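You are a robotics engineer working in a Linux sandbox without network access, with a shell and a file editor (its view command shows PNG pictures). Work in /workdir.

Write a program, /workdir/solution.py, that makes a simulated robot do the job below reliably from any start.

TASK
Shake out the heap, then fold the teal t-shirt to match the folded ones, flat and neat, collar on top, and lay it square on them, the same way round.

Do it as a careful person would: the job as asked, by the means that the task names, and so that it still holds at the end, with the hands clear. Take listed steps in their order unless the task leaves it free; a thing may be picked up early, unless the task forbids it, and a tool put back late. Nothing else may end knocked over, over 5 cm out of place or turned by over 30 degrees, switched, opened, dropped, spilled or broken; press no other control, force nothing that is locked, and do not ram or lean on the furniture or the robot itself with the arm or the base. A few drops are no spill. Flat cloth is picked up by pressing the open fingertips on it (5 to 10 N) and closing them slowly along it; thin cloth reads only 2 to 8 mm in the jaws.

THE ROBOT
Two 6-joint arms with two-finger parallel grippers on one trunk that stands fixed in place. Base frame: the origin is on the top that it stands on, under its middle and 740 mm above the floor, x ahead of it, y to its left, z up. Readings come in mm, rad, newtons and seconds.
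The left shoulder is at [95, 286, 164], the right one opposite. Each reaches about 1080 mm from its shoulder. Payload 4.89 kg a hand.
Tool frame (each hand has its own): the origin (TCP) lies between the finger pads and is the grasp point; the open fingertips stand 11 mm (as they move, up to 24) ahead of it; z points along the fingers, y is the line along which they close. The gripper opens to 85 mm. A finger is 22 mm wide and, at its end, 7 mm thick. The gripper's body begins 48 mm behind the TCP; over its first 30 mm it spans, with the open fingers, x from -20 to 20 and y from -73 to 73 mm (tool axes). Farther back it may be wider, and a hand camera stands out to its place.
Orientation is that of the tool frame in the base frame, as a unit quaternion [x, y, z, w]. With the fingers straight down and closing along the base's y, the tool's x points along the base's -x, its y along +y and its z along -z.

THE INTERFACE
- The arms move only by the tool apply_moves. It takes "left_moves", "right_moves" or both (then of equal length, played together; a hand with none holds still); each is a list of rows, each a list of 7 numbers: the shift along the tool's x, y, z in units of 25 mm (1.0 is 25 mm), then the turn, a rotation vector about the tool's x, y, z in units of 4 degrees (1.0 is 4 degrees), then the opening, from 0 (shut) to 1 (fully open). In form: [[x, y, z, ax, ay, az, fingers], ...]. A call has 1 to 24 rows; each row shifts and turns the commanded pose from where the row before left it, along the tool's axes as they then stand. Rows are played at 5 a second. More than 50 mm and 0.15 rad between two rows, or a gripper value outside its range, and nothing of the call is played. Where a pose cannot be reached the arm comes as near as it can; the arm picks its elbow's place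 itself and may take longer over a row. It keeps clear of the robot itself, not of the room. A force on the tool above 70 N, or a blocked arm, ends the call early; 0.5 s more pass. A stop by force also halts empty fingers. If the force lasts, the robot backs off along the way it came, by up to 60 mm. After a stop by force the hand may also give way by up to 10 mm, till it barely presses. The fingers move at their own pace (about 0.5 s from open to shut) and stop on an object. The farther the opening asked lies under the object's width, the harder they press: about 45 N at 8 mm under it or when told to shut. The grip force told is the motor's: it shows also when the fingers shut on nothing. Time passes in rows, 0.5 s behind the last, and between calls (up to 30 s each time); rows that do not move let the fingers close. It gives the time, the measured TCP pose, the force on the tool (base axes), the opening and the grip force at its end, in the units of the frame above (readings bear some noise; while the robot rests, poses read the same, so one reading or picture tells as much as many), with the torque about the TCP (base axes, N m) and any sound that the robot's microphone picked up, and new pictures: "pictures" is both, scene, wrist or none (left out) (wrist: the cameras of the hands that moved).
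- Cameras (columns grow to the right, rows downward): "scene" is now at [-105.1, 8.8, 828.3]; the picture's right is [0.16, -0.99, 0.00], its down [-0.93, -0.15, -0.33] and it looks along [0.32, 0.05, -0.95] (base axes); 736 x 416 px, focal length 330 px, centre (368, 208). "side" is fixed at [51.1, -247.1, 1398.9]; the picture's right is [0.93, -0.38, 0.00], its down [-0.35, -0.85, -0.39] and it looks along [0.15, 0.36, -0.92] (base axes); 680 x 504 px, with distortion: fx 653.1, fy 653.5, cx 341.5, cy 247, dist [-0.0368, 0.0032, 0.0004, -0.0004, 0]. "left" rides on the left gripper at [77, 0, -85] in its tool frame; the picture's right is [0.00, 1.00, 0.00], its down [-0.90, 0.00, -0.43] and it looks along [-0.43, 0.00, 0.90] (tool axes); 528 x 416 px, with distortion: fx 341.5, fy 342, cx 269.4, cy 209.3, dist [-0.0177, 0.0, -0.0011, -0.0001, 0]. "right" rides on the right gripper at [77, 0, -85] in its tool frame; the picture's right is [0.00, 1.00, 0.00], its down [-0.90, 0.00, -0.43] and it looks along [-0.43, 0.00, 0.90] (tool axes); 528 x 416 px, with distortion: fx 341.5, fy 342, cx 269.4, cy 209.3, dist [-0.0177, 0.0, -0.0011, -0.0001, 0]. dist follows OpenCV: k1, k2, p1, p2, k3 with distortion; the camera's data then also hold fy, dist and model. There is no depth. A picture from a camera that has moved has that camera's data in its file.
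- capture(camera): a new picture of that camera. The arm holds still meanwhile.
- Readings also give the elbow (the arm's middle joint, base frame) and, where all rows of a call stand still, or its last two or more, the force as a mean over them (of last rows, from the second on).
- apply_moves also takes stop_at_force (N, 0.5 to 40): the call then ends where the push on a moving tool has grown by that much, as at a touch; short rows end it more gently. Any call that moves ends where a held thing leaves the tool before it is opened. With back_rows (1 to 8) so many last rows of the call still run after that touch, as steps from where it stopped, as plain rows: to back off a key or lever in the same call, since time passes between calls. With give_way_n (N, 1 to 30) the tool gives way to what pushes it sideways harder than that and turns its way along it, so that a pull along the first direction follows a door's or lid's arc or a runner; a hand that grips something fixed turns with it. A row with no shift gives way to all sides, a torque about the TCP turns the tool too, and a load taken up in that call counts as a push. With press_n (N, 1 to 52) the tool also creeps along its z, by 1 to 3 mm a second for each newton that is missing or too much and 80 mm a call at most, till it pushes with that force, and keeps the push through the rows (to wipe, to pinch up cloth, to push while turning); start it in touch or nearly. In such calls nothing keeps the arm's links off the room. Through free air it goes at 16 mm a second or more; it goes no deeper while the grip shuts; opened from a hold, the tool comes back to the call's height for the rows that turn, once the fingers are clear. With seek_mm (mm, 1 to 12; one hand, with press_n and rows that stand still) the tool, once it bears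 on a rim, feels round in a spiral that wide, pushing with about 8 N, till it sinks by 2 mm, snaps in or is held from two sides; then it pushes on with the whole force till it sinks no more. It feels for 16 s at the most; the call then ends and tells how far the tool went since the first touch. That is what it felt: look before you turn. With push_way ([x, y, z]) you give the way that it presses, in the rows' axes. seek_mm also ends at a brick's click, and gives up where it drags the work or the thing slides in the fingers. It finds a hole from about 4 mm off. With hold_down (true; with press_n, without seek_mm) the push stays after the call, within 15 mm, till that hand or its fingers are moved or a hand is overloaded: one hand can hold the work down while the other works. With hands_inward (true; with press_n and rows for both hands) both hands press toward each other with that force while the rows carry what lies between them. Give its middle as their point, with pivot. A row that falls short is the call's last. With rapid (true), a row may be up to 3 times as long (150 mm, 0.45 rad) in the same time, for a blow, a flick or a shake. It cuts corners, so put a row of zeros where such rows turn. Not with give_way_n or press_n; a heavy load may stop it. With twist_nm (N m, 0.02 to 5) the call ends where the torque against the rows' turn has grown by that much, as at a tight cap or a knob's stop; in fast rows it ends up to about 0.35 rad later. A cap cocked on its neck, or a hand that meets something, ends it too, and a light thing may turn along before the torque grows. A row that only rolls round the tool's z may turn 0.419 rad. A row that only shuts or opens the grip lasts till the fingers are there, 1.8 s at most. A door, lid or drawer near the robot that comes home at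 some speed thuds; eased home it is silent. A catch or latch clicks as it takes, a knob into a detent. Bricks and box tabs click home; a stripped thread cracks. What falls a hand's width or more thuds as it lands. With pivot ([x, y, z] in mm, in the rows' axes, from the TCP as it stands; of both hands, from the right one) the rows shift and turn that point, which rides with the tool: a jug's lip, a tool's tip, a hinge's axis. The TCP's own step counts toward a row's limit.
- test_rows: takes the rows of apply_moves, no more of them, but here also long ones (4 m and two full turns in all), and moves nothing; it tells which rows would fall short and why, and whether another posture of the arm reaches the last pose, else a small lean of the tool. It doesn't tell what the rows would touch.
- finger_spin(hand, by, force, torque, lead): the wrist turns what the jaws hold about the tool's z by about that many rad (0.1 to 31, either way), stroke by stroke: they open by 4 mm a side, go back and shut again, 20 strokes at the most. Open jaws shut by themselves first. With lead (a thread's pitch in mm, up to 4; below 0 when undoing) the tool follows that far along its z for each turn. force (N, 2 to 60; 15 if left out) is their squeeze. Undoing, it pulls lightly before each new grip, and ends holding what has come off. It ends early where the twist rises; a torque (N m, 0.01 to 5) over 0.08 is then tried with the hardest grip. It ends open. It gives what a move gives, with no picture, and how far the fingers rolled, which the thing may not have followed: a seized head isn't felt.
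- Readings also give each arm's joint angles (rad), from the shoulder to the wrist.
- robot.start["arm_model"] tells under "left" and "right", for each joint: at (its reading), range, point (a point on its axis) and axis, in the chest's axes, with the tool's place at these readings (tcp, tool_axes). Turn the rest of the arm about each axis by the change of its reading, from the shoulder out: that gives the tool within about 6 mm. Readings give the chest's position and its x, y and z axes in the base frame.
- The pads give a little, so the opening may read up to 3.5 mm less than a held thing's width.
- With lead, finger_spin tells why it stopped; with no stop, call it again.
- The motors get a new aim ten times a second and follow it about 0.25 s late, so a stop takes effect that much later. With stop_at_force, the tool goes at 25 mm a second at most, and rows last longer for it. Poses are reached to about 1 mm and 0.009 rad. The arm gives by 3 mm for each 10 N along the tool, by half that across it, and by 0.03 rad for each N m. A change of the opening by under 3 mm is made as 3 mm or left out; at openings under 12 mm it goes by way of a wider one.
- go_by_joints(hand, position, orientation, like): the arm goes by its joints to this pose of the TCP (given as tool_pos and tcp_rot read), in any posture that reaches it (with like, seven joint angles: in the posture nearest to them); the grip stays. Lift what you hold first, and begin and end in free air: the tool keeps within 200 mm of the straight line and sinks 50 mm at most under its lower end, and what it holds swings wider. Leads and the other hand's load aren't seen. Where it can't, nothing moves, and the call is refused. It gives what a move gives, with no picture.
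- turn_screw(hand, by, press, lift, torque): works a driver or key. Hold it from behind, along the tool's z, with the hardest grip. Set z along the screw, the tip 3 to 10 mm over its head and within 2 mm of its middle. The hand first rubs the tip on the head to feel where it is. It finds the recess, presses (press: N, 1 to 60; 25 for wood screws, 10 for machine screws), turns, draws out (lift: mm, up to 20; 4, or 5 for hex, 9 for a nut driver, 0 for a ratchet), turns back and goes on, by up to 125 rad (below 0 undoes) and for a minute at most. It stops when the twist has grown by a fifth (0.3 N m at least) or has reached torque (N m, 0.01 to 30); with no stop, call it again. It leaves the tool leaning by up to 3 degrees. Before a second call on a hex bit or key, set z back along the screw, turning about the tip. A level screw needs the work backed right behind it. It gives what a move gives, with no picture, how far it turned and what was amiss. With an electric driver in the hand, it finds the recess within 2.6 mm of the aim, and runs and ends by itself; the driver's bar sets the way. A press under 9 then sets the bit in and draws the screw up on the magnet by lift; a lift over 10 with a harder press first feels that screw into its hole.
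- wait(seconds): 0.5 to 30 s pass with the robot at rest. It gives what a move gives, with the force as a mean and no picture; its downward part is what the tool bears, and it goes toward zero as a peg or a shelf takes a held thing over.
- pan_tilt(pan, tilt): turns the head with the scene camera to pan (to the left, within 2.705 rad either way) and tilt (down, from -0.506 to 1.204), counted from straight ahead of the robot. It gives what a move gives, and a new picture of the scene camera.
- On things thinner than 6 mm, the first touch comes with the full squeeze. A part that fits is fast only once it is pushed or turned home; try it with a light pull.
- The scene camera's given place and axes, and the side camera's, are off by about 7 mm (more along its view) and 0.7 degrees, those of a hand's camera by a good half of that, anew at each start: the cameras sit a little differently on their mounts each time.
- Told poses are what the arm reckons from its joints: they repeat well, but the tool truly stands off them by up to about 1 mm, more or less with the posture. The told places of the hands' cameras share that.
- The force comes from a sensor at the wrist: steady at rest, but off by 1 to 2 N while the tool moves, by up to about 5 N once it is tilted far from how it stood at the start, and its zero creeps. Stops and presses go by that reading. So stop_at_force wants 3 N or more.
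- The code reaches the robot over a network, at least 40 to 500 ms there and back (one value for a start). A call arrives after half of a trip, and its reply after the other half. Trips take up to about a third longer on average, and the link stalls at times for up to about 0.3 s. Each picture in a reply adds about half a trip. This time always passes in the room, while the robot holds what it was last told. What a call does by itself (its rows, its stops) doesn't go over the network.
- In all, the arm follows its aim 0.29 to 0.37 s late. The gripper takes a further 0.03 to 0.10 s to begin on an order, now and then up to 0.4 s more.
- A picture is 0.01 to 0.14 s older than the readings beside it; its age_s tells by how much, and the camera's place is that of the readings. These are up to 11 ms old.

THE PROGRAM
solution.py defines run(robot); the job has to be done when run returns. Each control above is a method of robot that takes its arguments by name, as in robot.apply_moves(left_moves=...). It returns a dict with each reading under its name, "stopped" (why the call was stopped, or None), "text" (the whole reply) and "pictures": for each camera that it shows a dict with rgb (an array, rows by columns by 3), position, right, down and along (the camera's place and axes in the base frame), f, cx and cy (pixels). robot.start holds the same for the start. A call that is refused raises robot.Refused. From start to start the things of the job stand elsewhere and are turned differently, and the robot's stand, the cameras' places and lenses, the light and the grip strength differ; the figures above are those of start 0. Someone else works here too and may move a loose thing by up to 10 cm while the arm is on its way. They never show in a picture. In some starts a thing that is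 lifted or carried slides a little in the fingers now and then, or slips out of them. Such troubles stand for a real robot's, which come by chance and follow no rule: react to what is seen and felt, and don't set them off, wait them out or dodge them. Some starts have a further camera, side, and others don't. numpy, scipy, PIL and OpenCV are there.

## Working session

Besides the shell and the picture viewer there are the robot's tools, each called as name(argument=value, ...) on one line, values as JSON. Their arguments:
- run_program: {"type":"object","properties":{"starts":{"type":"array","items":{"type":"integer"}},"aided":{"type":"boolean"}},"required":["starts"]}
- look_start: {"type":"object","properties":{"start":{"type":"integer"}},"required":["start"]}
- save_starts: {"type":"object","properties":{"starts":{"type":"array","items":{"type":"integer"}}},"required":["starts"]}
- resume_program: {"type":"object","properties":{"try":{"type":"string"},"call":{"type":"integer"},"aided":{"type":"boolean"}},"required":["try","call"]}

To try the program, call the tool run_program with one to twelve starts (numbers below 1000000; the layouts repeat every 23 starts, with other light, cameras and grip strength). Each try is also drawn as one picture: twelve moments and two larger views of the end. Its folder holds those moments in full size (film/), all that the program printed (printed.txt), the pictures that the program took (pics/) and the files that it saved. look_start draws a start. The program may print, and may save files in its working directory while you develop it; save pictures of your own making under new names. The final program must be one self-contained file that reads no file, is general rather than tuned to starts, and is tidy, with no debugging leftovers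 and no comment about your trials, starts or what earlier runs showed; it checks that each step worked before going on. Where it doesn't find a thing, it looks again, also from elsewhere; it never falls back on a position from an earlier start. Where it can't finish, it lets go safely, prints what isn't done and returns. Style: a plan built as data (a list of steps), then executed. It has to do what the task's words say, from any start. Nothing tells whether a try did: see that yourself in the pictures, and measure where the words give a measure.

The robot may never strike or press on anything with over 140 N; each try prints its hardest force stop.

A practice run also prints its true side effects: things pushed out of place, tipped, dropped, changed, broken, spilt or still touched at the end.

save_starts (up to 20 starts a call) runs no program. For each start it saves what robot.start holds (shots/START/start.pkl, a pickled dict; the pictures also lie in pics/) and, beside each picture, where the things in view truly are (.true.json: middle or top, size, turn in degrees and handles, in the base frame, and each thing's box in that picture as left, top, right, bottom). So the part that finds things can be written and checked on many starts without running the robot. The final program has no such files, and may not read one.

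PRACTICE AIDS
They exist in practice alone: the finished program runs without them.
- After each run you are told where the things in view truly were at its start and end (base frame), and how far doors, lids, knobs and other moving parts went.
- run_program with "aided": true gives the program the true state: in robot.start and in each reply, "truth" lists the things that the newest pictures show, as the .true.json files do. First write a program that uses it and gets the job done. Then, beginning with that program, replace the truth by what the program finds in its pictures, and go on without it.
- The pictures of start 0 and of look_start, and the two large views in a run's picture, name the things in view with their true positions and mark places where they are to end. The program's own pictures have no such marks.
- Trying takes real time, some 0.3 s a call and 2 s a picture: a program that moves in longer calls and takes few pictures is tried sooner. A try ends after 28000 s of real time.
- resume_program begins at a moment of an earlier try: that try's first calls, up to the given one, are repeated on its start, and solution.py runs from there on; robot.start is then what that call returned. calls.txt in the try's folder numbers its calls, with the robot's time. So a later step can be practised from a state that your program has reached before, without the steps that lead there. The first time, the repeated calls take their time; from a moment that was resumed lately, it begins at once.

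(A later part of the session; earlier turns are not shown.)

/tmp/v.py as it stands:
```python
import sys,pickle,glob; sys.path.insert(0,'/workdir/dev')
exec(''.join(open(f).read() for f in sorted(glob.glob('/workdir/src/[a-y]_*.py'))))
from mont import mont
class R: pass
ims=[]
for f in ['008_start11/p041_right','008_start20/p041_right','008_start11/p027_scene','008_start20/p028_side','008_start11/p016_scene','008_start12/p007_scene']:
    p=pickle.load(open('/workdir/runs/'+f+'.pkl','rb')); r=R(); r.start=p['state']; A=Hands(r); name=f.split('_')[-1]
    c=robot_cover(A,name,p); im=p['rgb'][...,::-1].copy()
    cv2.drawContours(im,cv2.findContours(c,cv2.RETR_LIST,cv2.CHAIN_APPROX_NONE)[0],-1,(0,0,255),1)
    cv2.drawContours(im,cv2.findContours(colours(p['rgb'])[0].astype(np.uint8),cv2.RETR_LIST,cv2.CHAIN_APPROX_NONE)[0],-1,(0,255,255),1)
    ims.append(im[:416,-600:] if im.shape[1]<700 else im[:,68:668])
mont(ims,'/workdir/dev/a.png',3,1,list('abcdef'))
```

```bash
cd /workdir; cat src/j_job.py; cat dev/dbg.py dev/v.py dev/tail.py
```

```text
# ---------------------------------------------------------------- the job

BODY = both_sides(HALF_EDGE[8:11], 12)
HEM = resampled(np.array([[-240.0, 150.0], [-240.0, -150.0]]), 12)
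SHOULDERS = both_sides(HALF_EDGE[:5], 12)
ENDS = np.vstack([HEM, SHOULDERS])[abs(np.vstack([HEM, SHOULDERS])[:, 1]) < 85]
FAR_SIDE = {-1: resampled(HALF_EDGE[8:11], 8), 1: resampled(np.array([[150, -FOLD_LINE], [-220, -FOLD_LINE]]), 8)}
SHOULDER_ARCS, NECK_MISFITS, HEM_MISFIT, STICKS_OUT = (190, 165, 140), (2.9, 2.0, 2.0), 7.7, FOLD_LINE + 38


class Spoilt(Trouble):
    """The shirt lies so that trying the same step again is of no use."""


class Sight:
    """The shirt as it was seen from above."""

    def __init__(self, view, cloth):
        self.view, self.cloth = view, cloth
        self.line, self.depth, self.clear = outline(cloth), depth_in(cloth), depth_in(view.seen)

    def grip_at(self, point, reach=22.0):
        """A place for a pinch inside a point of the outline: the middle of the cloth within reach of it."""
        return GRID[self.cloth & (norm(GRID - point) < reach)].mean(0)

    def tangent(self, index):
        return unit(self.line[(index + 8) % len(self.line)] - self.line[(index - 8) % len(self.line)])

    def ink(self):
        return area(grown(self.cloth, -8) & self.view.seen & ~self.view.teal & ~self.view.wood)

    def sides(self, middle, arc):
        """The indices that far along the outline from an index: the one on the wearer's left first, where that is the neck."""
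        sense = -1 if self.ink() > 300 else 1
        return [(middle + side * sense * int(arc / CELL)) % len(self.line) for side in (1, -1)]

    def peaks(self, score, apart):
        """Indices on the outline with the highest scores, each well apart from those before it."""
        while np.isfinite(score.max()):
            index = int(np.argmax(score))
            yield index
            score = np.where(norm(self.line - self.line[index]) < apart, -np.inf, score)


class Job(Eyes):
    """The steps of the job. Each checks what it began with or left, and raises Trouble where that is amiss."""

    def __init__(self, robot):
        super().__init__(robot)
        self.site = self.lane = self.bed = self.shirt = self.sight = self.region = None
        self.lowest, self.hems, self.lays = 0.0, 0, 0

    # looking

    def cloth_in(self, view, near):
        """The shirt's mask in a view: the teal near a place that is not the pile's."""
        cloths = [blob for blob in blobs(solid(view.hide(self.site.pile_box)) & (self.site.table > -120)) if area(blob) > 2500]
        if not cloths:
            raise Trouble("the shirt is not seen")
        return max(cloths, key=lambda blob: area(blob & (norm(GRID - near) < 300)) + 0.01 * area(blob))

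    def expect(self, frame, shape):
        points = frame(resampled(np.vstack([shape, shape[:1]]), 70))
        self.region = points[sample(self.site.table, points) > -40]

    def see(self, height=4.0):
        """The shirt, seen anew unless it has not been touched since."""
        if self.sight is None:
            if self.region is None:
                self.travel(ASIDE, opening=dict.fromkeys(HANDS, 1.0))
                rough = self.cloth_in(self.head_view((300, 0, 0), 15.0), self.lane.origin)
                self.region = outline(grown(hull(rough), 60), 70)
            points, self.region = self.region, None
            view = self.look(points, height)
            cloth = self.cloth_in(view, points.mean(0))
            unseen = grown(cloth, 8) & ~view.seen & (self.site.free > 12) & (self.site.board > 30)
            if area(unseen) > 500:
                view.add(self.look(GRID[unseen].mean(0) + rim(np.array([120, 120]), 60), height).hide(self.site.pile_box))
                cloth = self.cloth_in(view, points.mean(0))
            self.sight, self.region = Sight(view, cloth), outline(grown(hull(cloth), 30), 70)
        return self.sight

    def measure_pile(self, places):
        for place in places:
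            pile = measure_pile(self.look(place + rim(PILE_HALF + 45, 60), PILE_TOP - 5))
            if pile is not None:
                return pile
        raise Trouble("the pile is not seen")

    # handling

    def holds(self, hand):
        return self.opening[hand] == 0 and self.width(hand) > 1.0

    def check_hold(self, hands):
        if not all(self.holds(hand) for hand in hands):
            raise Trouble("the cloth is not in the fingers")

    def pinch(self, poses, opening=PINCH_OPENING, others=ASIDE, floor=120.0):
        """Pinches the cloth at the first of each hand's poses, and returns the rest of them."""
        if poses is None:
            raise Trouble("the arms have no room to take the cloth there")
        self.sight = None
        hover = {hand: (stops[0][0] + HOVER * UP, stops[0][1]) for hand, stops in poses.items()}
        self.travel({**others, **hover}, floor, opening=dict.fromkeys(poses, opening / 85))
        self.go(legs(poses, None, 1))
        self.send({hand: [[0] * 6 + [opening / 85]] * 2 + [[0] * 7] for hand in poses}, press_n=PINCH_FORCE)
        self.check_hold(poses)
        return legs(poses, 1)

    def take(self, lead, poses):
        """Pinches the cloth with both hands, one of them first where it has a lead; returns the rest of the poses."""
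        if lead:
            self.go(self.pinch(lead), speed=200)
            self.pinch({hand: stops for hand, stops in poses.items() if hand not in lead}, others={}, floor=200.0)
        else:
            self.pinch(poses)
        return legs(poses, 1)

    def put(self, poses, speed):
        """Carries the cloth through the poses, lets go at the last but one and draws off to the last."""
        self.go(legs(poses, None, -1), speed=speed)
        self.grip(dict.fromkeys(poses, 0.4))
        self.go(legs(poses, -1))

    def hang(self, poses):
        """Lifts the shirt through the poses, draws it taut on the way to the last of them and shakes it.

        Returns half the span at which it was taut."""
        self.go(legs(poses, None, -1), speed=350)
        self.check_hold(HANDS)
        self.go(legs(poses, -1), stop_at_force=3, speed=60)
        self.check_hold(HANDS)
        span = self.tip("left") - self.tip("right")
        stroke = at(-90 * perp(unit(span[:2])), 30)
        if self.track_room(self.lines({hand: [(self.place(hand) + stroke, self.axes(hand))] for hand in HANDS})) < 0:
            stroke = 80 * UP
        shifts = [0 * stroke] + [stroke, 0 * stroke, -stroke, 0 * stroke] * 2 + [0 * stroke] * 2
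        self.send({hand: [[*self.axes(hand).T @ shift / 25, 0, 0, 0, 0] for shift in [-10 * SIDE[hand] * unit(span)] + shifts]
                   for hand in HANDS}, rapid=True)
        self.check_hold(HANDS)
        return norm(span) / 2

    def lay(self, poses):
        self.go(legs(poses, None, 1), rest=3)
        self.check_hold(HANDS)
        self.put(legs(poses, 1), 240)

    def let_go(self):
        """Lowers what the hands hold onto the table, opens them and lifts them off it."""
        holding = tuple(hand for hand in HANDS if self.holds(hand) and self.tip(hand)[2] > 150)
        shut = [hand for hand in HANDS if self.opening[hand] < 0.9]
        with contextlib.suppress(Trouble):
            if holding:
                self.region, self.lowest = None, self.lane.angle
                middle = np.mean([self.tip(hand)[:2] for hand in holding], 0)
                for end in (-60, 30):
                    poses = self.onward(holding, [[Station(at(0.7 * (self.tip(hand)[:2] - middle) + self.lane([along, 0]), z), self.yaw(hand))
                                                   for along, z in ((FAR_END - 80, self.tip(hand)[2]), (end, 70))] for hand in holding], TURNS_ROUND)
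                    if poses:
                        self.go(poses)
                        break
        with contextlib.suppress(Trouble):
            if shut:
                self.sight = None
                self.grip(dict.fromkeys(shut, 0.5))
                self.shift({hand: max(5.0, 150 - self.tip(hand)[2]) * UP for hand in shut})
        self.unwind()

    # the steps

    def survey(self):
        self.keep_off = self.sight = None
        self.travel(ASIDE, opening=dict.fromkeys(HANDS, 1.0))
        view = self.head_view((300, 0, 0), 0.0)
        table, rough = find_table(view), find_pile(view.level(PILE_TOP - 5))
        places = ([] if rough is None else [rough.origin]) + [np.array([330.0, y]) for y in (400, -400, 0)]
        self.site = Site(table, self.measure_pile(places))
        self.keep_off = self.site.pile_rods
        self.lane, self.bed = choose_lane(self.site), choose_bed(self.site)
        if self.lane is None or self.bed is None:
            raise Trouble("no place on the table is fit for folding")
        self.lowest, self.region = self.lane.angle, outline(grown(hull(self.cloth_in(view, self.lane.origin)), 60), 70)

    def hem_takes(self, sight):
        """Takes at the hem's corners, if it shows: first the one that will leave the shirt face down."""
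        misfit, middle, half = find_hem(sight.line)
        yaw = bearing(sight.line[(middle + 50) % len(sight.line)] - sight.line[middle - 50])
        just_held = perp(heading(yaw)) @ heading(self.lowest) > 0.7 and find_neck(sight.line)[1] > NECK_MISFITS[0]
        if misfit < HEM_MISFIT and self.hems < 2 and not just_held:
            grips = np.array([sight.grip_at(sight.line[index], 26) for index in sight.sides(middle, -half)])
            for order, inward in ((1, perp(heading(yaw))), (-1, None)):
                turns = [self.site.pinch_turns(grip, yaw, corner_turns(-np.sign((grip - grips.mean(0)) @ heading(yaw)))) for grip in grips[::order]]
                if all(turns):
                    yield Take(grips[::order], [yaw, yaw], turns, inward)

    def corner_takes(self, sight):
        """Takes at pairs of corners: sharp ones, that hung low, lie well apart and have the cloth to one side of them."""
        score = 60 * np.minimum(bends(sight.line, 24.0), 1.4) + 0.35 * sight.line @ heading(self.lowest)
        corners = {index: sight.grip_at(sight.line[index], 48) for index in itertools.islice(sight.peaks(score, 60), 9)}
        turns = {index: self.site.pinch_turns(grip, bearing(sight.tangent(index)), TURNS_ROUND) for index, grip in corners.items()}
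        cloth, pairs = GRID[sight.cloth], []
        for pair in itertools.combinations((index for index in corners if turns[index]), 2):
            pair = sorted(pair, key=lambda index: -corners[index] @ perp(heading(self.lane.angle / 2)))
            span = corners[pair[0]] - corners[pair[1]]
            share = np.mean((cloth - corners[pair[0]]) @ perp(span) > 0)
            if norm(span) > 110:
                pairs.append((score[pair].sum() + 0.5 * min(norm(span), 300) - 150 * min(share, 1 - share) + self.dice.normal(0, 12), pair))
        for _, pair in sorted(pairs, reverse=True)[:10]:
            yield Take(np.array([corners[index] for index in pair]), [bearing(sight.tangent(index)) for index in pair],
                       [turns[index] for index in pair], None)

    def fetch(self, sight):
        """Takes the shirt wherever one hand can, and lifts it; it is let down on the lane."""
        depth = np.minimum(sight.depth + 15, self.site.free - 15)
        spots = GRID[depth >= min(25.0, depth.max())]
        for spot in spots[self.dice.integers(len(spots), size=12)]:
            _, poses = self.site.plan([[pinch_at(spot, 0.0, 12), Station(at(spot, 380), 0.0)]], [TURNS_ROUND])
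            if poses:
                self.go(self.pinch(poses), speed=350)
                break
        raise Trouble("the shirt cannot be taken with both hands")

    def shake_out(self):
        """Takes the shirt by its hem, or else by two corners, stretches it, shakes it and spreads it out."""
        sight = self.see()
        takes = [(take, 1) for take in self.hem_takes(sight)] + [(take, 0) for take in self.corner_takes(sight)]
        for take, by_hem in takes:
            lift = plan_lift(self.site, take, self.lane, norm(take.grips[0] - take.grips[1]) / 2, lane_ways)
            if lift:
                break
        else:
            return self.fetch(sight)
        self.hems, self.lays = by_hem * (self.hems + 1), 0
        half = self.hang(self.take(*lift)) - 8
        for _, ways in spreading_options(self.site, self.lane, [self.yaw(hand) for hand in HANDS], half):
            poses = self.onward(HANDS, ways, TURNS_ROUND[:3])
            if poses:
                self.expect(self.lane, np.vstack([LANE_EDGE, LANE_EDGE[::-1] * [1, -1]]) * [1.12, 1.25])
                self.lowest = self.lane.angle
                return self.lay(poses)
        raise Trouble("the arms have no room to spread the shirt")

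    def lay_flat(self):
        """Takes the shirt by its shoulders, shakes it and lays it face down on its bed."""
        sight = self.see()
        neck, misfit = find_neck(sight.line, find_print(sight.view, sight.cloth))
        below = Frame(sight.line[neck], bearing(np.subtract(*sight.line[sight.sides(neck, 110)])))
        if self.lays >= len(NECK_MISFITS) or misfit > NECK_MISFITS[self.lays] or np.ptp(below.local(sight.line)[:, 0]) < 330:
            raise Spoilt("the shoulders do not show")
        for arc in SHOULDER_ARCS:
            spots, half = sight.sides(neck, arc), 0.93 * arc
            yaws = [bearing(sight.tangent(spot)) for spot in spots]
            grips = sight.line[spots] + 8 * np.array([perp(heading(yaw)) for yaw in yaws])
            turns = [self.site.pinch_turns(grip, yaw, EDGE_TURNS) for grip, yaw in zip(grips, yaws)]
            lift = all(turns) and plan_lift(self.site, Take(grips, yaws, turns, unit(grips.mean(0) - sight.line[neck])), self.bed, half, shoulder_ways)
            if lift:
                break
        else:
            raise Spoilt("the shoulders cannot be taken")
        self.lays, self.hems = self.lays + 1, 0
        poses, planned = self.take(*lift), bed_ways(self.bed, (0, 0), half)
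        count = len(planned[0])
        actual = bed_ways(self.bed, (0, 0), self.hang(legs(poses, None, -count)) - 6)
        self.expect(self.bed, EDGE * 1.06)
        self.lowest = self.bed.angle + np.pi
        self.lay({hand: [(place + new.tip - old.tip, axes) for (place, axes), new, old in zip(poses[hand][-count:], *ways)]
                  for hand, *ways in zip(HANDS, actual, planned)})
        self.shirt = self.bed

    def in_sight(self, sight, model):
        """The points of a model of the shirt that are seen on the open table."""
        points = self.shirt(model)
        shown = model[(sample(self.site.free, points) > 5) & (sample(sight.clear, points) > 8)]
        if len(shown) < len(model) / 4:
            raise Spoilt("too little of the shirt is seen")
        return shown

    def refit(self, sight, model):
        for scale in (20.0, 8.0):
            self.shirt, _ = fit_edge(sight.depth, self.in_sight(sight, model), self.shirt, scale)

    def flatness(self, sight):
        self.refit(sight, np.vstack([BODY, HEM, SHOULDERS]))
        off = [np.percentile(abs(sample(sight.depth, self.shirt(self.in_sight(sight, model)))), 90) for model in (BODY, HEM, SHOULDERS)]
        return (*off, creases(sight.view, filled(self.shirt(CORNERS * [225, 150]))), sight.ink())

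    def check_flat(self):
        sides, hem, shoulders, creased, ink = self.flatness(self.see())
        if sides > 14 or hem > 14 or shoulders > 18 or creased > 0.05 or ink > 300:
            raise Spoilt("the shirt does not lie flat and face down")

    def loose_grips(self, sight, side):
        """For the upper and the lower part of one side, where it sticks out beyond its fold: places to take it, best first."""
        local, found = self.shirt.local(sight.line) * [1, side], []
        for region, slant in ((local[:, 0] > -70, 0.0), (local[:, 0] <= -70, -0.25)):
            score = np.where(region & (local[:, 1] > STICKS_OUT), local @ [slant, 1], -np.inf)
            grips = (sight.grip_at(sight.line[index]) for index in sight.peaks(score, 25))
            found.append([self.shirt.local(grip) * [1, side] for grip in
                          itertools.islice((grip for grip in grips if self.site.pinch_turns(grip, self.shirt.angle)), 4)])
        return [grips for grips in found if grips]

    def fold_side(self, side):
        for _ in range(4):
            sight = self.see(8.0)
            self.refit(sight, np.vstack([ENDS, FAR_SIDE[side]]))
            found = self.loose_grips(sight, side)
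            if not found:
                return
            pairs = sorted(itertools.product(*map(enumerate, found)), key=lambda pair: sum(rank for rank, _ in pair))
            options = [[grip for _, grip in pair] for pair in pairs[:6]] + [[grip] for grips in found for grip in grips[:2]]
            plans = (self.site.plan(*side_ways(self.shirt, side, grips))[1] for grips in options)
            self.put(self.pinch(next((poses for poses in plans if poses), None)), 140)
        raise Spoilt("the side does not stay folded")

    def box(self, sight, length):
        """The frame and the half sizes of the folded shirt, which has to be square and of about this half length."""
        frame, half, misses = fit_box(sight.line, self.shirt)
        if abs(half - [length, PILE_HALF[1]]).max() > 16 or misses.max() > 24 or misses.min() < -32:
            raise Spoilt("the shirt is not folded square")
        return frame, half

    def fold_half(self):
        sight = self.see(8.0)
        self.shirt, half = self.box(sight, 230)
        local = self.shirt.local(sight.line)
        hem = local[local[:, 0] < 30 - half[0]]
        grips = np.array([hem[np.argsort(abs(hem[:, 1] - across))[:8]].mean(0) + [9, 0] for across in (half[1] - 24, 24 - half[1])])
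        self.put(self.pinch(self.site.plan(*half_ways(self.shirt, grips, local[:, 0].max()))[1]), 160)
        self.expect(self.shirt, CORNERS * [160, 150] + [117, 0])

    def stack(self):
        self.site = Site(self.site.table, self.measure_pile([self.site.pile.origin]))
        self.keep_off = self.site.pile_rods
        packet, half = self.box(self.see(18.0), PILE_HALF[0])
        ways, turns = stack_ways(Frame(packet([-half[0], 0]), packet.angle), Frame(self.site.pile([half[0], 0]), self.site.pile.angle), 2 * half[0])
        poses = self.pinch(self.site.plan(ways, turns)[1], STACK_OPENING)
        self.go(legs(poses, None, -5), speed=180, rest=2)
        self.put(legs(poses, -5), 120)

    def check_stack(self):
        view = self.look(self.site.pile(rim(PILE_HALF + 90, 60)), PILE_TOP + 15)

    def clear(self):
        self.travel(REST, opening=dict.fromkeys(HANDS, 1.0))


Step = collections.namedtuple("Step", "name action tries back")
PLAN = [
    Step("survey the table", Job.survey, 3, "survey the table"),
    Step("shake out the shirt", Job.shake_out, 5, "survey the table"),
    Step("lay it face down", Job.lay_flat, 2, "shake out the shirt"),
    Step("check that it lies flat", Job.check_flat, 2, "lay it face down"),
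    Step("fold the right side in", lambda job: job.fold_side(-1), 3, "shake out the shirt"),
    Step("fold the left side in", lambda job: job.fold_side(1), 3, "shake out the shirt"),
    Step("fold it in half", Job.fold_half, 3, "shake out the shirt"),
    Step("lay it on the pile", Job.stack, 3, "shake out the shirt"),
    Step("check it on the pile", Job.check_stack, 3, "shake out the shirt"),
]
TIME_LIMIT, MOST_TROUBLES = 1500.0, 80


def run(robot):
    job, names = Job(robot), [step.name for step in PLAN]
    index, tries, troubles = 0, 0, 0
    while index < len(PLAN) and troubles < MOST_TROUBLES and job.now["clock"] < TIME_LIMIT:
        step = PLAN[index]
        try:
            step.action(job)
            index, tries = index + 1, 0
        except Trouble as trouble:
            print(f"{step.name}: {trouble}")
            job.let_go()
            tries, troubles = tries + 1, troubles + 1
            if isinstance(trouble, Spoilt) or tries >= step.tries:
                index, tries = names.index(step.back), 0
    job.let_go()
    with contextlib.suppress(Trouble):
        job.clear()
    if index < len(PLAN):
        print("Not done: " + "; ".join(names[index:]))

import time as _time, pickle as _pickle, os as _os, re as _re, sys as _sys
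_T0 = _time.time(); _LOG = open("log.txt", "w"); _N = [0]
START = int(_re.findall(r"start(\d+)", _os.getcwd() + "start11")[0])
def log(*a):
    _print(*[np.round(x, 1).tolist() if isinstance(x, np.ndarray) else round(x, 2) if isinstance(x, float) else x for x in a], file=_LOG, flush=True)
_print = print
def print(*a): log("!!", *a); _print(*a)
_call = Arms.call
def _fr(f): return None if f is None else (*f.origin.tolist(), f.angle)
def _logged(self, control, **arguments):
    r = _call(self, control, **arguments); _N[0] += 1
    f = _sys._getframe(1); names = []
    while f and f.f_code.co_name != "run":
        if f.f_code.co_name not in ("send", "play", "<module>", "picture", "<dictcomp>", "<listcomp>", "<lambda>", "go", "view", "wrapped"): names.append(f.f_code.co_name)
        f = f.f_back
    s = f"#{_N[0]} t={r['clock']:.1f} real={_time.time()-_T0:.0f} cpu={_time.process_time():.0f} {arguments.get('camera','')} {'<'.join(names)}"
    if control != "capture":
        for h in HANDS:
            if h + "_moves" in arguments or control == "wait":
                s += f" | {h[0]} {np.round(self.tip(h)).astype(int).tolist()} F{r[h+'_ft_force']} w{r[h+'_width']}"
    if r["stopped"]: s += " STOP " + r["stopped"][:70]
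    for l in r.get("text", "").splitlines():
        if "out of reach" in l: s += " SHORT " + l[:10] + l[l.find("(row"):]
    log(s)
    for c, p in (r.get("pictures") or {}).items():
        site = getattr(self, "site", None)
        _pickle.dump(dict(p, names=names, frames={k: _fr(getattr(self, k, None)) for k in ("lane", "bed", "shirt")}, pile=site and _fr(site.pile),
                          state={k: v for k, v in r.items() if k not in ("pictures", "text")}), open(f"p{_N[0]:03d}_{c}.pkl", "wb"))
    t = truth(r)
    if t and r.get("pictures"): log("     truth", t["own_corners"], "neck", t["neck"], "open", t["lies_open"], "top", t["top_z"])
    return r
Arms.call = _logged
def truth(r, name="teal t-shirt"):
    T = r.get("truth") or []
    for t in (T if isinstance(T, list) else T["things"]):
        if t["name"] == name: return t

def _watch(owner, name, show):
    inner = owner[name] if isinstance(owner, dict) else getattr(owner, name)
    def wrapped(*a, **k):
        r = inner(*a, **k); log("    ", name, show(r, *a)); return r
    owner.__setitem__(name, wrapped) if isinstance(owner, dict) else setattr(owner, name, wrapped)
_watch(globals(), "find_neck", lambda r, line, printed=None: f"{line[r[0]].round()} misfit {r[1]:.1f} print {printed is not None}")
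_watch(globals(), "choose_bed", lambda r, site: r and (r.origin, round(np.degrees(r.angle))))
_watch(globals(), "choose_lane", lambda r, site: r and (r.origin, round(np.degrees(r.angle))))
_watch(globals(), "plan_lift", lambda r, site, take, *a: (take.grips.round().tolist(), r and (r[0] and list(r[0]), True)))
_watch(globals(), "find_hem", lambda r, line: f"{line[r[1]].round()} misfit {r[0]:.1f} half {r[2]}")
_watch(globals(), "fit_box", lambda r, *a: f"{r[0].origin.round()} {np.degrees(r[0].angle):.0f} size {(2*r[1]).round()} out {r[2].max():.0f} in {r[2].min():.0f}")
_watch(globals(), "measure_pile", lambda r, *a: r and (r.origin.round().tolist(), round(np.degrees(r.angle), 1)))
_watch(Job, "flatness", lambda r, *a: np.round(r, 3).tolist())
_watch(Job, "hang", lambda r, *a: round(r))
TIME_LIMIT = 500.0

_run = run
def run(robot):
    try:
        _run(robot)
    except Exception:
        import traceback
        log(traceback.format_exc()); print("EXC", traceback.format_exc().strip().splitlines()[-1])
```

```bash
cd /workdir; ls dev/old1 runs | head -120; cat /tmp/t4.txt | tail -30; cat dev/v2.py dev/v3.py
```

```text
dev/old1:
a_kin.py
b_move.py
c_hold.py
d_see.py
e_shape.py
g_site.py
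h_cloth.py
i_ways.py
j_job.py
j_job_prev.py

runs:
003_start11
004_start11
004_start17
004_start6
005_start11
005_start12
005_start14
005_start16
005_start18
005_start20
005_start21
005_start4
006_start11
006_start12
006_start14
006_start18
006_start4
007_start11
007_start12
007_start14
007_start18
007_start4
008_start11
008_start12
008_start14
008_start18
008_start20
008_start4
009_start11
009_start12
009_start14
009_start18
009_start20
009_start27
009_start34
009_start35
009_start37
009_start4
009_start41
009_start43
010_start37
011_start20
012_start11
012_start12
012_start14
012_start20
012_start34
012_start35
012_start37
012_start4
012_start43
012_start57
012_start58
012_start60
013_start11
013_start12
013_start14
013_start16
013_start18
013_start20
014_start0
014_start1
014_start10
014_start15
014_start17
014_start18
014_start19
014_start2
014_start22
014_start5
014_start6
014_start7
015_start0
015_start1
015_start11
015_start12
015_start13
015_start18
015_start19
015_start2
015_start3
015_start4
015_start6
015_start7
016_start69
016_start70
016_start71
016_start73
016_start74
016_start75
016_start76
016_start78
016_start80
016_start81
016_start83
016_start85
017_start101
017_start103
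017_start104
017_start105
017_start106
017_start92
017_start93
017_start94
017_start95
017_start96
017_start97
0 lane 25 [258  82] bed -55 [258  64] 3+13s
1 lane 0 [ 264 -140] bed -25 [ 258 -188] 2+8s
2 lane 35 [198  28] bed -45 [282  58] 3+20s
3 lane 30 [180  -8] bed -45 [270  64] 2+18s
4 lane -20 [306 -68] bed -10 [348 -74] 2+9s
5 lane -15 [270 -98] bed -15 [ 294 -152] 2+11s
6 lane 0 [372  46] bed 35 [324 202] 3+25s
7 lane 30 [162 -26] bed -65 [252  40] 3+12s
8 lane -40 [252  40] bed -55 [276  46] 15+79s
9 lane -45 [246  28] bed -55 [264  52] 24+30s
10 lane -40 [156 -38] bed None 3+21s
11 lane -5 [330  -2] bed 0 [354 -20] 3+10s
12 lane -20 [354 -32] bed -15 [372 -56] 3+12s
13 lane -5 [282 -50] bed -10 [ 300 -128] 3+13s
14 lane -5 [366 -20] bed -5 [372 -26] 3+11s
15 lane -35 [156 -32] bed -55 [264  34] 2+22s
16 lane -10 [330 -26] bed -10 [366 -44] 3+10s
17 lane -40 [150 -50] bed -60 [240  46] 2+19s
18 lane 0 [294  34] bed -10 [ 300 -128] 3+18s
19 lane 35 [162 -26] bed -60 [258  40] 3+7s
20 lane -5 [354  -8] bed 0 [366 -26] 3+10s
21 lane 0 [330 -38] bed -5 [354 -62] 3+12s
22 lane 5 [348  64] bed 40 [300 220] 3+21s
# usage: v2.py cols scale filter rundirs... : wrist views laid flat, with frames, outline and neck
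exec(open('/workdir/dev/lib.py').read())
import os,re
cols,scale,flt=int(sys.argv[1]),float(sys.argv[2]),sys.argv[3]; ims=[];labs=[]; HALF=int(os.environ.get('HALF',300)); ROW=os.environ.get('ROW')
def fr(t): return None if t is None else Frame(t[:2],t[2])
for pat in sys.argv[4:]:
  for d in sorted(glob.glob(pat if pat[0]=='/' else '/workdir/runs/'+pat),key=lambda d:(d.split('start')[0],int(d.split('start')[1]))):
    n0=len(ims)
    for f in sorted(glob.glob(d+'/p[0-9]*.pkl')):
        p=pickle.load(open(f,'rb')); name='<'.join(p['names'])
        if not re.search(flt,name): continue
        F={k:fr(v) for k,v in p['frames'].items()}; pile=fr(p['pile']); step=p['names'][-1]
        onpile='measure_pile' in name or 'check_stack' in name
        z=65. if 'check_stack' in name else 45. if onpile else 14. if step=='stack' else 4.
        v=load(f,z); im=v.rgb[...,::-1].copy(); lab=''
        C=pile if onpile else F['lane'] if step in('shake_out','lay_flat') else F['shirt']
        if C is None: C=Frame((330,0),0)
        if step in ('shake_out','lay_flat'):
            m=blobs(solid(v)&~filled(pile(CORNERS*(PILE_HALF+20))))[0]; L=outline(m); pr=find_print(v,m); i,s=find_neck(L,pr); lab=f'{"P" if pr else "-"}{s:.1f}'
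            draw(im,L,(0,255,0)); cv2.circle(im,tuple(px(L[i]).tolist()),3,(0,0,255),-1)
            if pr: draw(im,pr([[234,52],[234,-52],[89,0]]),(255,255,255))
        elif onpile and pile: draw(im,pile(CORNERS*PILE_HALF),(0,255,255))
        elif step=='check_flat': draw(im,C(EDGE),(0,255,255))
        elif step in('fold_side','fold_half','stack','tidy'): draw(im,C(CORNERS*[234,107]),(0,255,255))
        T=p['state'].get('truth') or []
        for t in (T if isinstance(T,list) else T['things']):
            if t['name']=='teal t-shirt':
                for j,P in enumerate(t['own_corners']+[t['neck']]): cv2.drawMarker(im,tuple(px(P).tolist()),[(0,0,255),(0,0,255),(0,255,255),(0,255,255),(255,0,255)][j],cv2.MARKER_CROSS,7,1)
                lab+=f" z{t['top_z']:.0f}"
        a=np.arange(HALF,-HALF,-2/scale); P=C(np.stack(np.meshgrid(a,a,indexing='ij'),-1)); c=((P-CORNER)/CELL).astype(np.float32)
        ims.append(cv2.remap(im,c[...,1],c[...,0],cv2.INTER_LINEAR)); labs.append(d.split('start')[1]+' #'+os.path.basename(f)[1:4].lstrip('0')+' '+step[:9]+' '+lab)
    if ROW:
        del ims[n0+cols:]; del labs[n0+cols:]
        while len(ims)<n0+cols: ims.append(np.zeros((9,9,3),np.uint8)); labs.append('')
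mont(ims,'/workdir/dev/a.png',cols,1,labs)
# usage: v3.py cols scale rundirs... : each look at the loose shirt with the grips then taken
exec(open('/workdir/dev/lib.py').read())
import os,re
cols,scale=int(sys.argv[1]),float(sys.argv[2]); ims=[];labs=[]; HALF=int(os.environ.get('HALF',300)); SKIP=int(os.environ.get('SKIP',0))
def fr(t): return None if t is None else Frame(t[:2],t[2])
for pat in sys.argv[3:]:
  for d in sorted(glob.glob(pat if pat[0]=='/' else '/workdir/runs/'+pat),key=lambda d:(d.split('start')[0],int(d.split('start')[1]))):
    n0=len(ims); log=open(d+'/log.txt').read().splitlines(); shots=[]; cur=None
    for l in log:
        m=re.match(r'#(\d+) t=([\d.]+) real=\d+ cpu=\d+ (\w*) (\S*)(.*)',l)
        if not m: continue
        if m[3] in('left','right') and re.search('see<(shake|lay_flat|check_flat)',m[4]):
            if cur is None or cur['grips'] or cur['n']<int(m[1])-2: cur=dict(n=int(m[1]),cam=m[3],grips=[],by='',t=m[2]); shots.append(cur)
        elif cur and re.match('pinch<',m[4]):
            for h,x,y,z,w in re.findall(r'\| (\w) \[(-?\d+), (-?\d+), (-?\d+)\] F\[.*?\] w([\d.]+)',m[5]):
                if float(w)<25 and int(z)<60 and re.search('shake|lay_flat',m[4]): cur['grips'].append((h,int(x),int(y),float(w))); cur['by']=m[4].split('<')[-1]
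    for s in shots[SKIP:SKIP+cols]:
        f=d+'/p%03d_%s.pkl'%(s['n'],s['cam']); p=pickle.load(open(f,'rb')); F={k:fr(v) for k,v in p['frames'].items()}; pile=fr(p['pile'])
        v=load(f,4.); im=v.rgb[...,::-1].copy(); m=blobs(solid(v)&~filled(pile(CORNERS*(PILE_HALF+20))))[0]; L=outline(m); pr=find_print(v,m); i,sc=find_neck(L,pr); lab=f'{"P" if pr else "-"}{sc:.1f}'
        cv2.circle(im,tuple(px(L[i]).tolist()),3,(255,255,255),-1)
        for h,x,y,w in s['grips']: cv2.circle(im,tuple(px([x,y]).tolist()),8,(0,255,0) if h=='l' else (0,140,255),2 if w>1 else 1)
        T=p['state'].get('truth') or []
        for t in (T if isinstance(T,list) else T['things']):
            if t['name']=='teal t-shirt':
                for j,P in enumerate(t['own_corners']+[t['neck']]): cv2.drawMarker(im,tuple(px(P).tolist()),[(0,0,255),(0,0,255),(0,255,255),(0,255,255),(255,0,255)][j],cv2.MARKER_CROSS,11,2)
        C=Frame((GRID[m].min(0)+GRID[m].max(0))/2,0)
        a=np.arange(HALF,-HALF,-2/scale); c=((C(np.stack(np.meshgrid(a,a,indexing='ij'),-1))-CORNER)/CELL).astype(np.float32)
        ims.append(cv2.remap(im,c[...,1],c[...,0],cv2.INTER_AREA)); labs.append(d.split('start')[1]+'#%d %s %s'%(s['n'],s['by'][:3],lab))
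    while len(ims)%cols: ims.append(np.zeros((9,9,3),np.uint8)); labs.append('')
mont(ims,'/workdir/dev/a.png',cols,1,labs)
```

View /workdir/start0/pics/000_side.png

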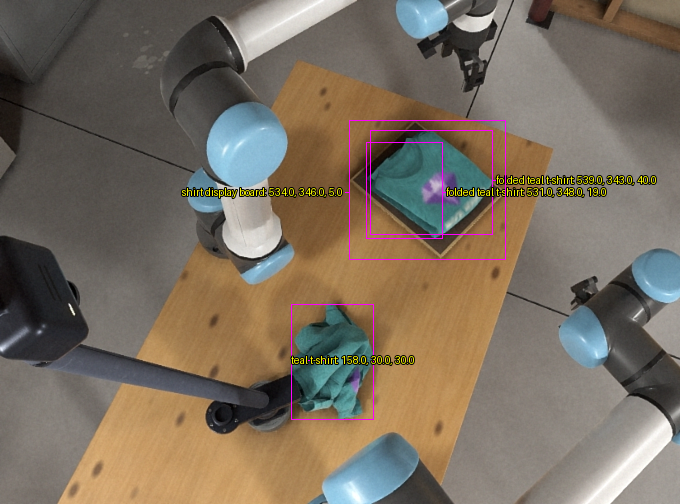

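```bash
cd /workdir; sed -n 1,175p dev/old1/j_job.py; grep -n "def trail" -A22 dev/old1/i_ways.py
```

```text
# ---------------------------------------------------------------- the job

BODY = np.vstack([resampled(HALF_EDGE[8:11], 12), resampled(HALF_EDGE[8:11] * [1, -1], 12)])
HEM = resampled(np.array([[-234.0, 150.0], [-234.0, -150.0]]), 12)
SHOULDERS = resampled(np.vstack([HALF_EDGE[4:0:-1], HALF_EDGE[:5] * [1, -1]]), 12)
SHOULDER_ARC, STICKS_OUT = 150.0, 119.0


class Spoilt(Trouble):
    """The shirt lies so that trying the same step again is of no use."""


class Sight:
    """The shirt as it was seen from above."""

    def __init__(self, view, cloth):
        self.view, self.cloth = view, cloth
        self.line, self.depth = outline(cloth), depth_in(cloth)

    def grip_at(self, point):
        """A place for a pinch just inside a point of the outline."""
        return GRID[self.cloth & (norm(GRID - point) < 22)].mean(0)

    def tangent(self, index):
        return unit(self.line[(index + 8) % len(self.line)] - self.line[(index - 8) % len(self.line)])

    def ink(self):
        return area(grown(grown(self.cloth, -8) & self.view.seen & ~self.view.teal & ~self.view.wood, 0))


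class Job(Eyes):
    """The steps of the job. Each checks what it began with or left, and raises Trouble where that is amiss."""

    def __init__(self, robot):
        super().__init__(robot)
        self.site = self.lane = self.bed = self.shirt = self.sight = self.holder = None
        self.corners, self.at_corner, self.grabs = [], False, 0

    # looking

    def cloth_in(self, view, near):
        """The shirt's mask in a view: the teal near a place that is not the pile's."""
        cloths = [blob for blob in blobs(solid(view.hide(self.site.pile_box)) & (self.site.table > -120)) if area(blob) > 2500]
        if not cloths:
            raise Spoilt("the shirt is not seen")
        return max(cloths, key=lambda blob: area(blob & (norm(GRID - near) < 300)) + 0.01 * area(blob))

    def see(self, points, height=4.0):
        """The shirt at the points where it should lie, seen anew unless it has not been touched since."""
        if self.sight is None:
            view = self.look(points, height)
            cloth = self.cloth_in(view, points.mean(0))
            unseen = grown(cloth, 8) & ~view.seen & (self.site.free > 12)
            if area(unseen) > 500:
                view.add(self.look(GRID[unseen].mean(0) + rim(np.array([120, 120]), 60), height).hide(self.site.pile_box))
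                cloth = self.cloth_in(view, points.mean(0))
            self.sight = Sight(view, cloth)
        return self.sight

    def measure_pile(self, places):
        for place in places:
            pile = measure_pile(self.look(place + rim(PILE_HALF + 45, 60), PILE_TOP - 5))
            if pile is not None:
                return pile
        raise Trouble("the pile is not seen")

    # handling

    def holds(self, hand):
        return self.opening[hand] == 0 and self.width(hand) > 1.0

    def check_hold(self, hands):
        if not all(self.holds(hand) for hand in hands):
            raise Trouble("the cloth is not in the fingers")

    def approach(self, poses, opening, others=ASIDE, keep_off=None):
        """Brings the opened hands down to their first poses."""
        self.sight = None
        hover = {hand: (stops[0][0] + HOVER * UP, stops[0][1]) for hand, stops in poses.items()}
        self.travel({**others, **hover}, keep_off=keep_off, opening=dict.fromkeys(poses, opening / 85))
        self.go({hand: stops[:1] for hand, stops in poses.items()})

    def pinch(self, poses, opening=PINCH_OPENING, **options):
        """Pinches the cloth at the first of each hand's poses, and returns the rest of them."""
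        if poses is None:
            raise Trouble("the arms have no room to take the cloth there")
        self.approach(poses, opening, **options)
        self.send({hand: [[0] * 6 + [opening / 85]] * 2 + [[0] * 7] for hand in poses}, press_n=PINCH_FORCE)
        self.check_hold(poses)
        return {hand: stops[1:] for hand, stops in poses.items()}

    def put(self, poses, speed):
        """Carries the cloth through the poses, lets go at the last but one and draws off to the last."""
        self.go({hand: stops[:-1] for hand, stops in poses.items()}, speed=speed)
        self.check_hold(poses)
        self.grip(dict.fromkeys(poses, 0.4))
        self.go({hand: stops[-1:] for hand, stops in poses.items()})

    def plan_held(self, ways, turns=(0.0,)):
        _, poses = plan_ways(list(ways.values()), [turns] * len(ways), tuple(ways), self.keep_off, False, self.postures())
        if poses is None:
            raise Trouble("the arms have no room to carry the cloth there")
        return poses

    def shake(self, hands, stroke):
        swing = {hand: [(self.place(hand) + stroke, self.axes(hand))] for hand in hands}
        if self.track_room(self.lines(swing)) < 0:
            stroke = 80 * UP
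        shifts = [stroke, 0 * stroke, -stroke, 0 * stroke] * 2 + [0 * stroke] * 3
        self.send({hand: [[*self.axes(hand).T @ shift / 25, 0, 0, 0, 0] for shift in shifts] for hand in hands}, rapid=True)
        self.check_hold(hands)

    def let_go(self):
        """Lowers what the hands hold onto the table, opens them and lifts them off it."""
        holding = [hand for hand in HANDS if self.holds(hand) and self.tip(hand)[2] > 150]
        shut = [hand for hand in HANDS if self.opening[hand] < 0.9]
        self.holder = None
        with contextlib.suppress(Trouble):
            if holding:
                middle = np.mean([self.tip(hand)[:2] for hand in holding], 0)
                self.carry({hand: [(at(self.tip(hand)[:2] + self.lane.origin - middle, z), self.yaw(hand), (0, 0))
                                   for z in (self.tip(hand)[2], 90)] for hand in holding}, TURNS_ROUND)
        with contextlib.suppress(Trouble):
            if shut:
                self.sight = None
                self.grip(dict.fromkeys(shut, 0.5))
                self.shift({hand: max(5.0, 150 - self.tip(hand)[2]) * UP for hand in shut})

    # the steps

    def survey(self):
        self.keep_off = None
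        self.travel(ASIDE, opening=dict.fromkeys(HANDS, 1.0))
        view = self.head_view((300, 0, 0), 0.0)
        table, rough = find_table(view), find_pile(view.level(PILE_TOP - 5))
        places = ([] if rough is None else [rough.origin]) + [np.array([330.0, y]) for y in (400, -400, 0)]
        self.site = Site(table, self.measure_pile(places))
        self.keep_off = self.site.pile_rods
        self.lane, self.bed = choose_lane(self.site), choose_bed(self.site)
        if self.lane is None or self.bed is None:
            raise Trouble("no place on the table is fit for folding")

    def take_hold(self):
        """Takes a corner that an earlier step has picked out, or else the middle of the heap."""
        corners, self.corners = self.corners, []
        plans = [self.site.plan([[(at(point, z), yaw, (0, 0)) for z in (6, 200)]], [TURNS_ROUND], (hand,))
                 for hand, point, yaw in corners if self.site.takes_pinch(point, perp(heading(yaw)), PINCH_OPENING)]
        poses = next((poses for _, poses in plans if poses), None)
        self.at_corner = poses is not None
        poses = self.pinch(poses) if poses else self.grab_heap()
        self.holder, = poses
        self.go(poses, speed=400)

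    def grab_heap(self):
        self.travel(ASIDE, opening=dict.fromkeys(HANDS, 1.0))
        view = self.head_view((300, 0, 0), 20.0)
        heap = self.cloth_in(view, self.lane.origin)
        depth = np.minimum(depth_in(heap), self.site.free)
        spots = GRID[depth >= min(35.0, 0.7 * depth.max())]
        order = np.argsort(norm(spots - GRID[heap].mean(0) - min(self.grabs, 2) * 30 * self.dice.normal(size=2)))
        self.grabs += 1
        for spot in spots[order[(np.linspace(0, 1, 12) ** 2 * (len(order) - 1)).astype(int)]]:
            for hand in HANDS:
                _, poses = self.site.plan([[(at(spot, z), -0.8 * SIDE[hand], (0, 0)) for z in (38, 200)]], [TURNS_ROUND], (hand,))
                if poses:
                    self.approach(poses, PINCH_OPENING - 4)
                    self.grip({hand: 0.0})
                    if self.holds(hand):
                        return {hand: poses[hand][1:]}
                    self.grip({hand: PINCH_OPENING / 85})
                    self.send({hand: [[0] * 6 + [PINCH_OPENING / 85]] * 2 + [[0] * 7]}, press_n=PINCH_FORCE)
                    self.check_hold(poses)
                    return {hand: poses[hand][1:]}
23:def trail_way(lane, hand, yaw, length):
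24-    """Hangs the shirt from one hand and lets it down aslant, so that its lowest tip lies out by itself."""
25-    toward = np.array([0.3, 0.95 * SIDE[hand]]) @ lane.axes
26-    landing, above = lane([-10, 0]) - 60 * toward, length + 70
27-    stops = ((0, 400, 0.2), (-70, HANG_HEIGHT, 0.4), (-70, above, 0.35), (length - TRAIL_HEIGHT, TRAIL_HEIGHT, 0.3))
28-    return [(at(landing + far * toward, z), yaw, inward(lane, SIDE[hand], size)) for far, z, size in stops], landing
29-
30-
31-def lay_way(frame, side, yaw, first, last, half_span):
32-    """Lays cloth that hangs from two hands down along a frame, from first to last."""
33-    drop = last - first + 20
34-    return [(at(frame([first + share * (last - first), side * half_span]), z), yaw, inward(frame, side, size) - back * frame.axes[0])
35-            for share, z, size, back in ((0, drop + 10, 0.2, 0), (0.45, 0.4 * drop, 0.2, 0), (1, 14, 0.05, 0.5))]
36-
37-
38-def leaving(way, toward):
39-    """A way with a last station that draws the opened fingers off the cloth."""
40-    tip, yaw, lean = way[-1]
41-    return way + [(tip + at(25 * toward, 65), yaw, lean)]
42-
43-
44-def opening_way(lane, side, yaw):
45-    """Lays down the shirt that hangs by two opposite corners."""
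```

```bash
cd /workdir; export OMP_NUM_THREADS=1; python3 dev/v3.py 9 0.66 '017_start9[2345]' '017_start10[1345]' 2>&1 | tail -3
```

```text
(no output)
```

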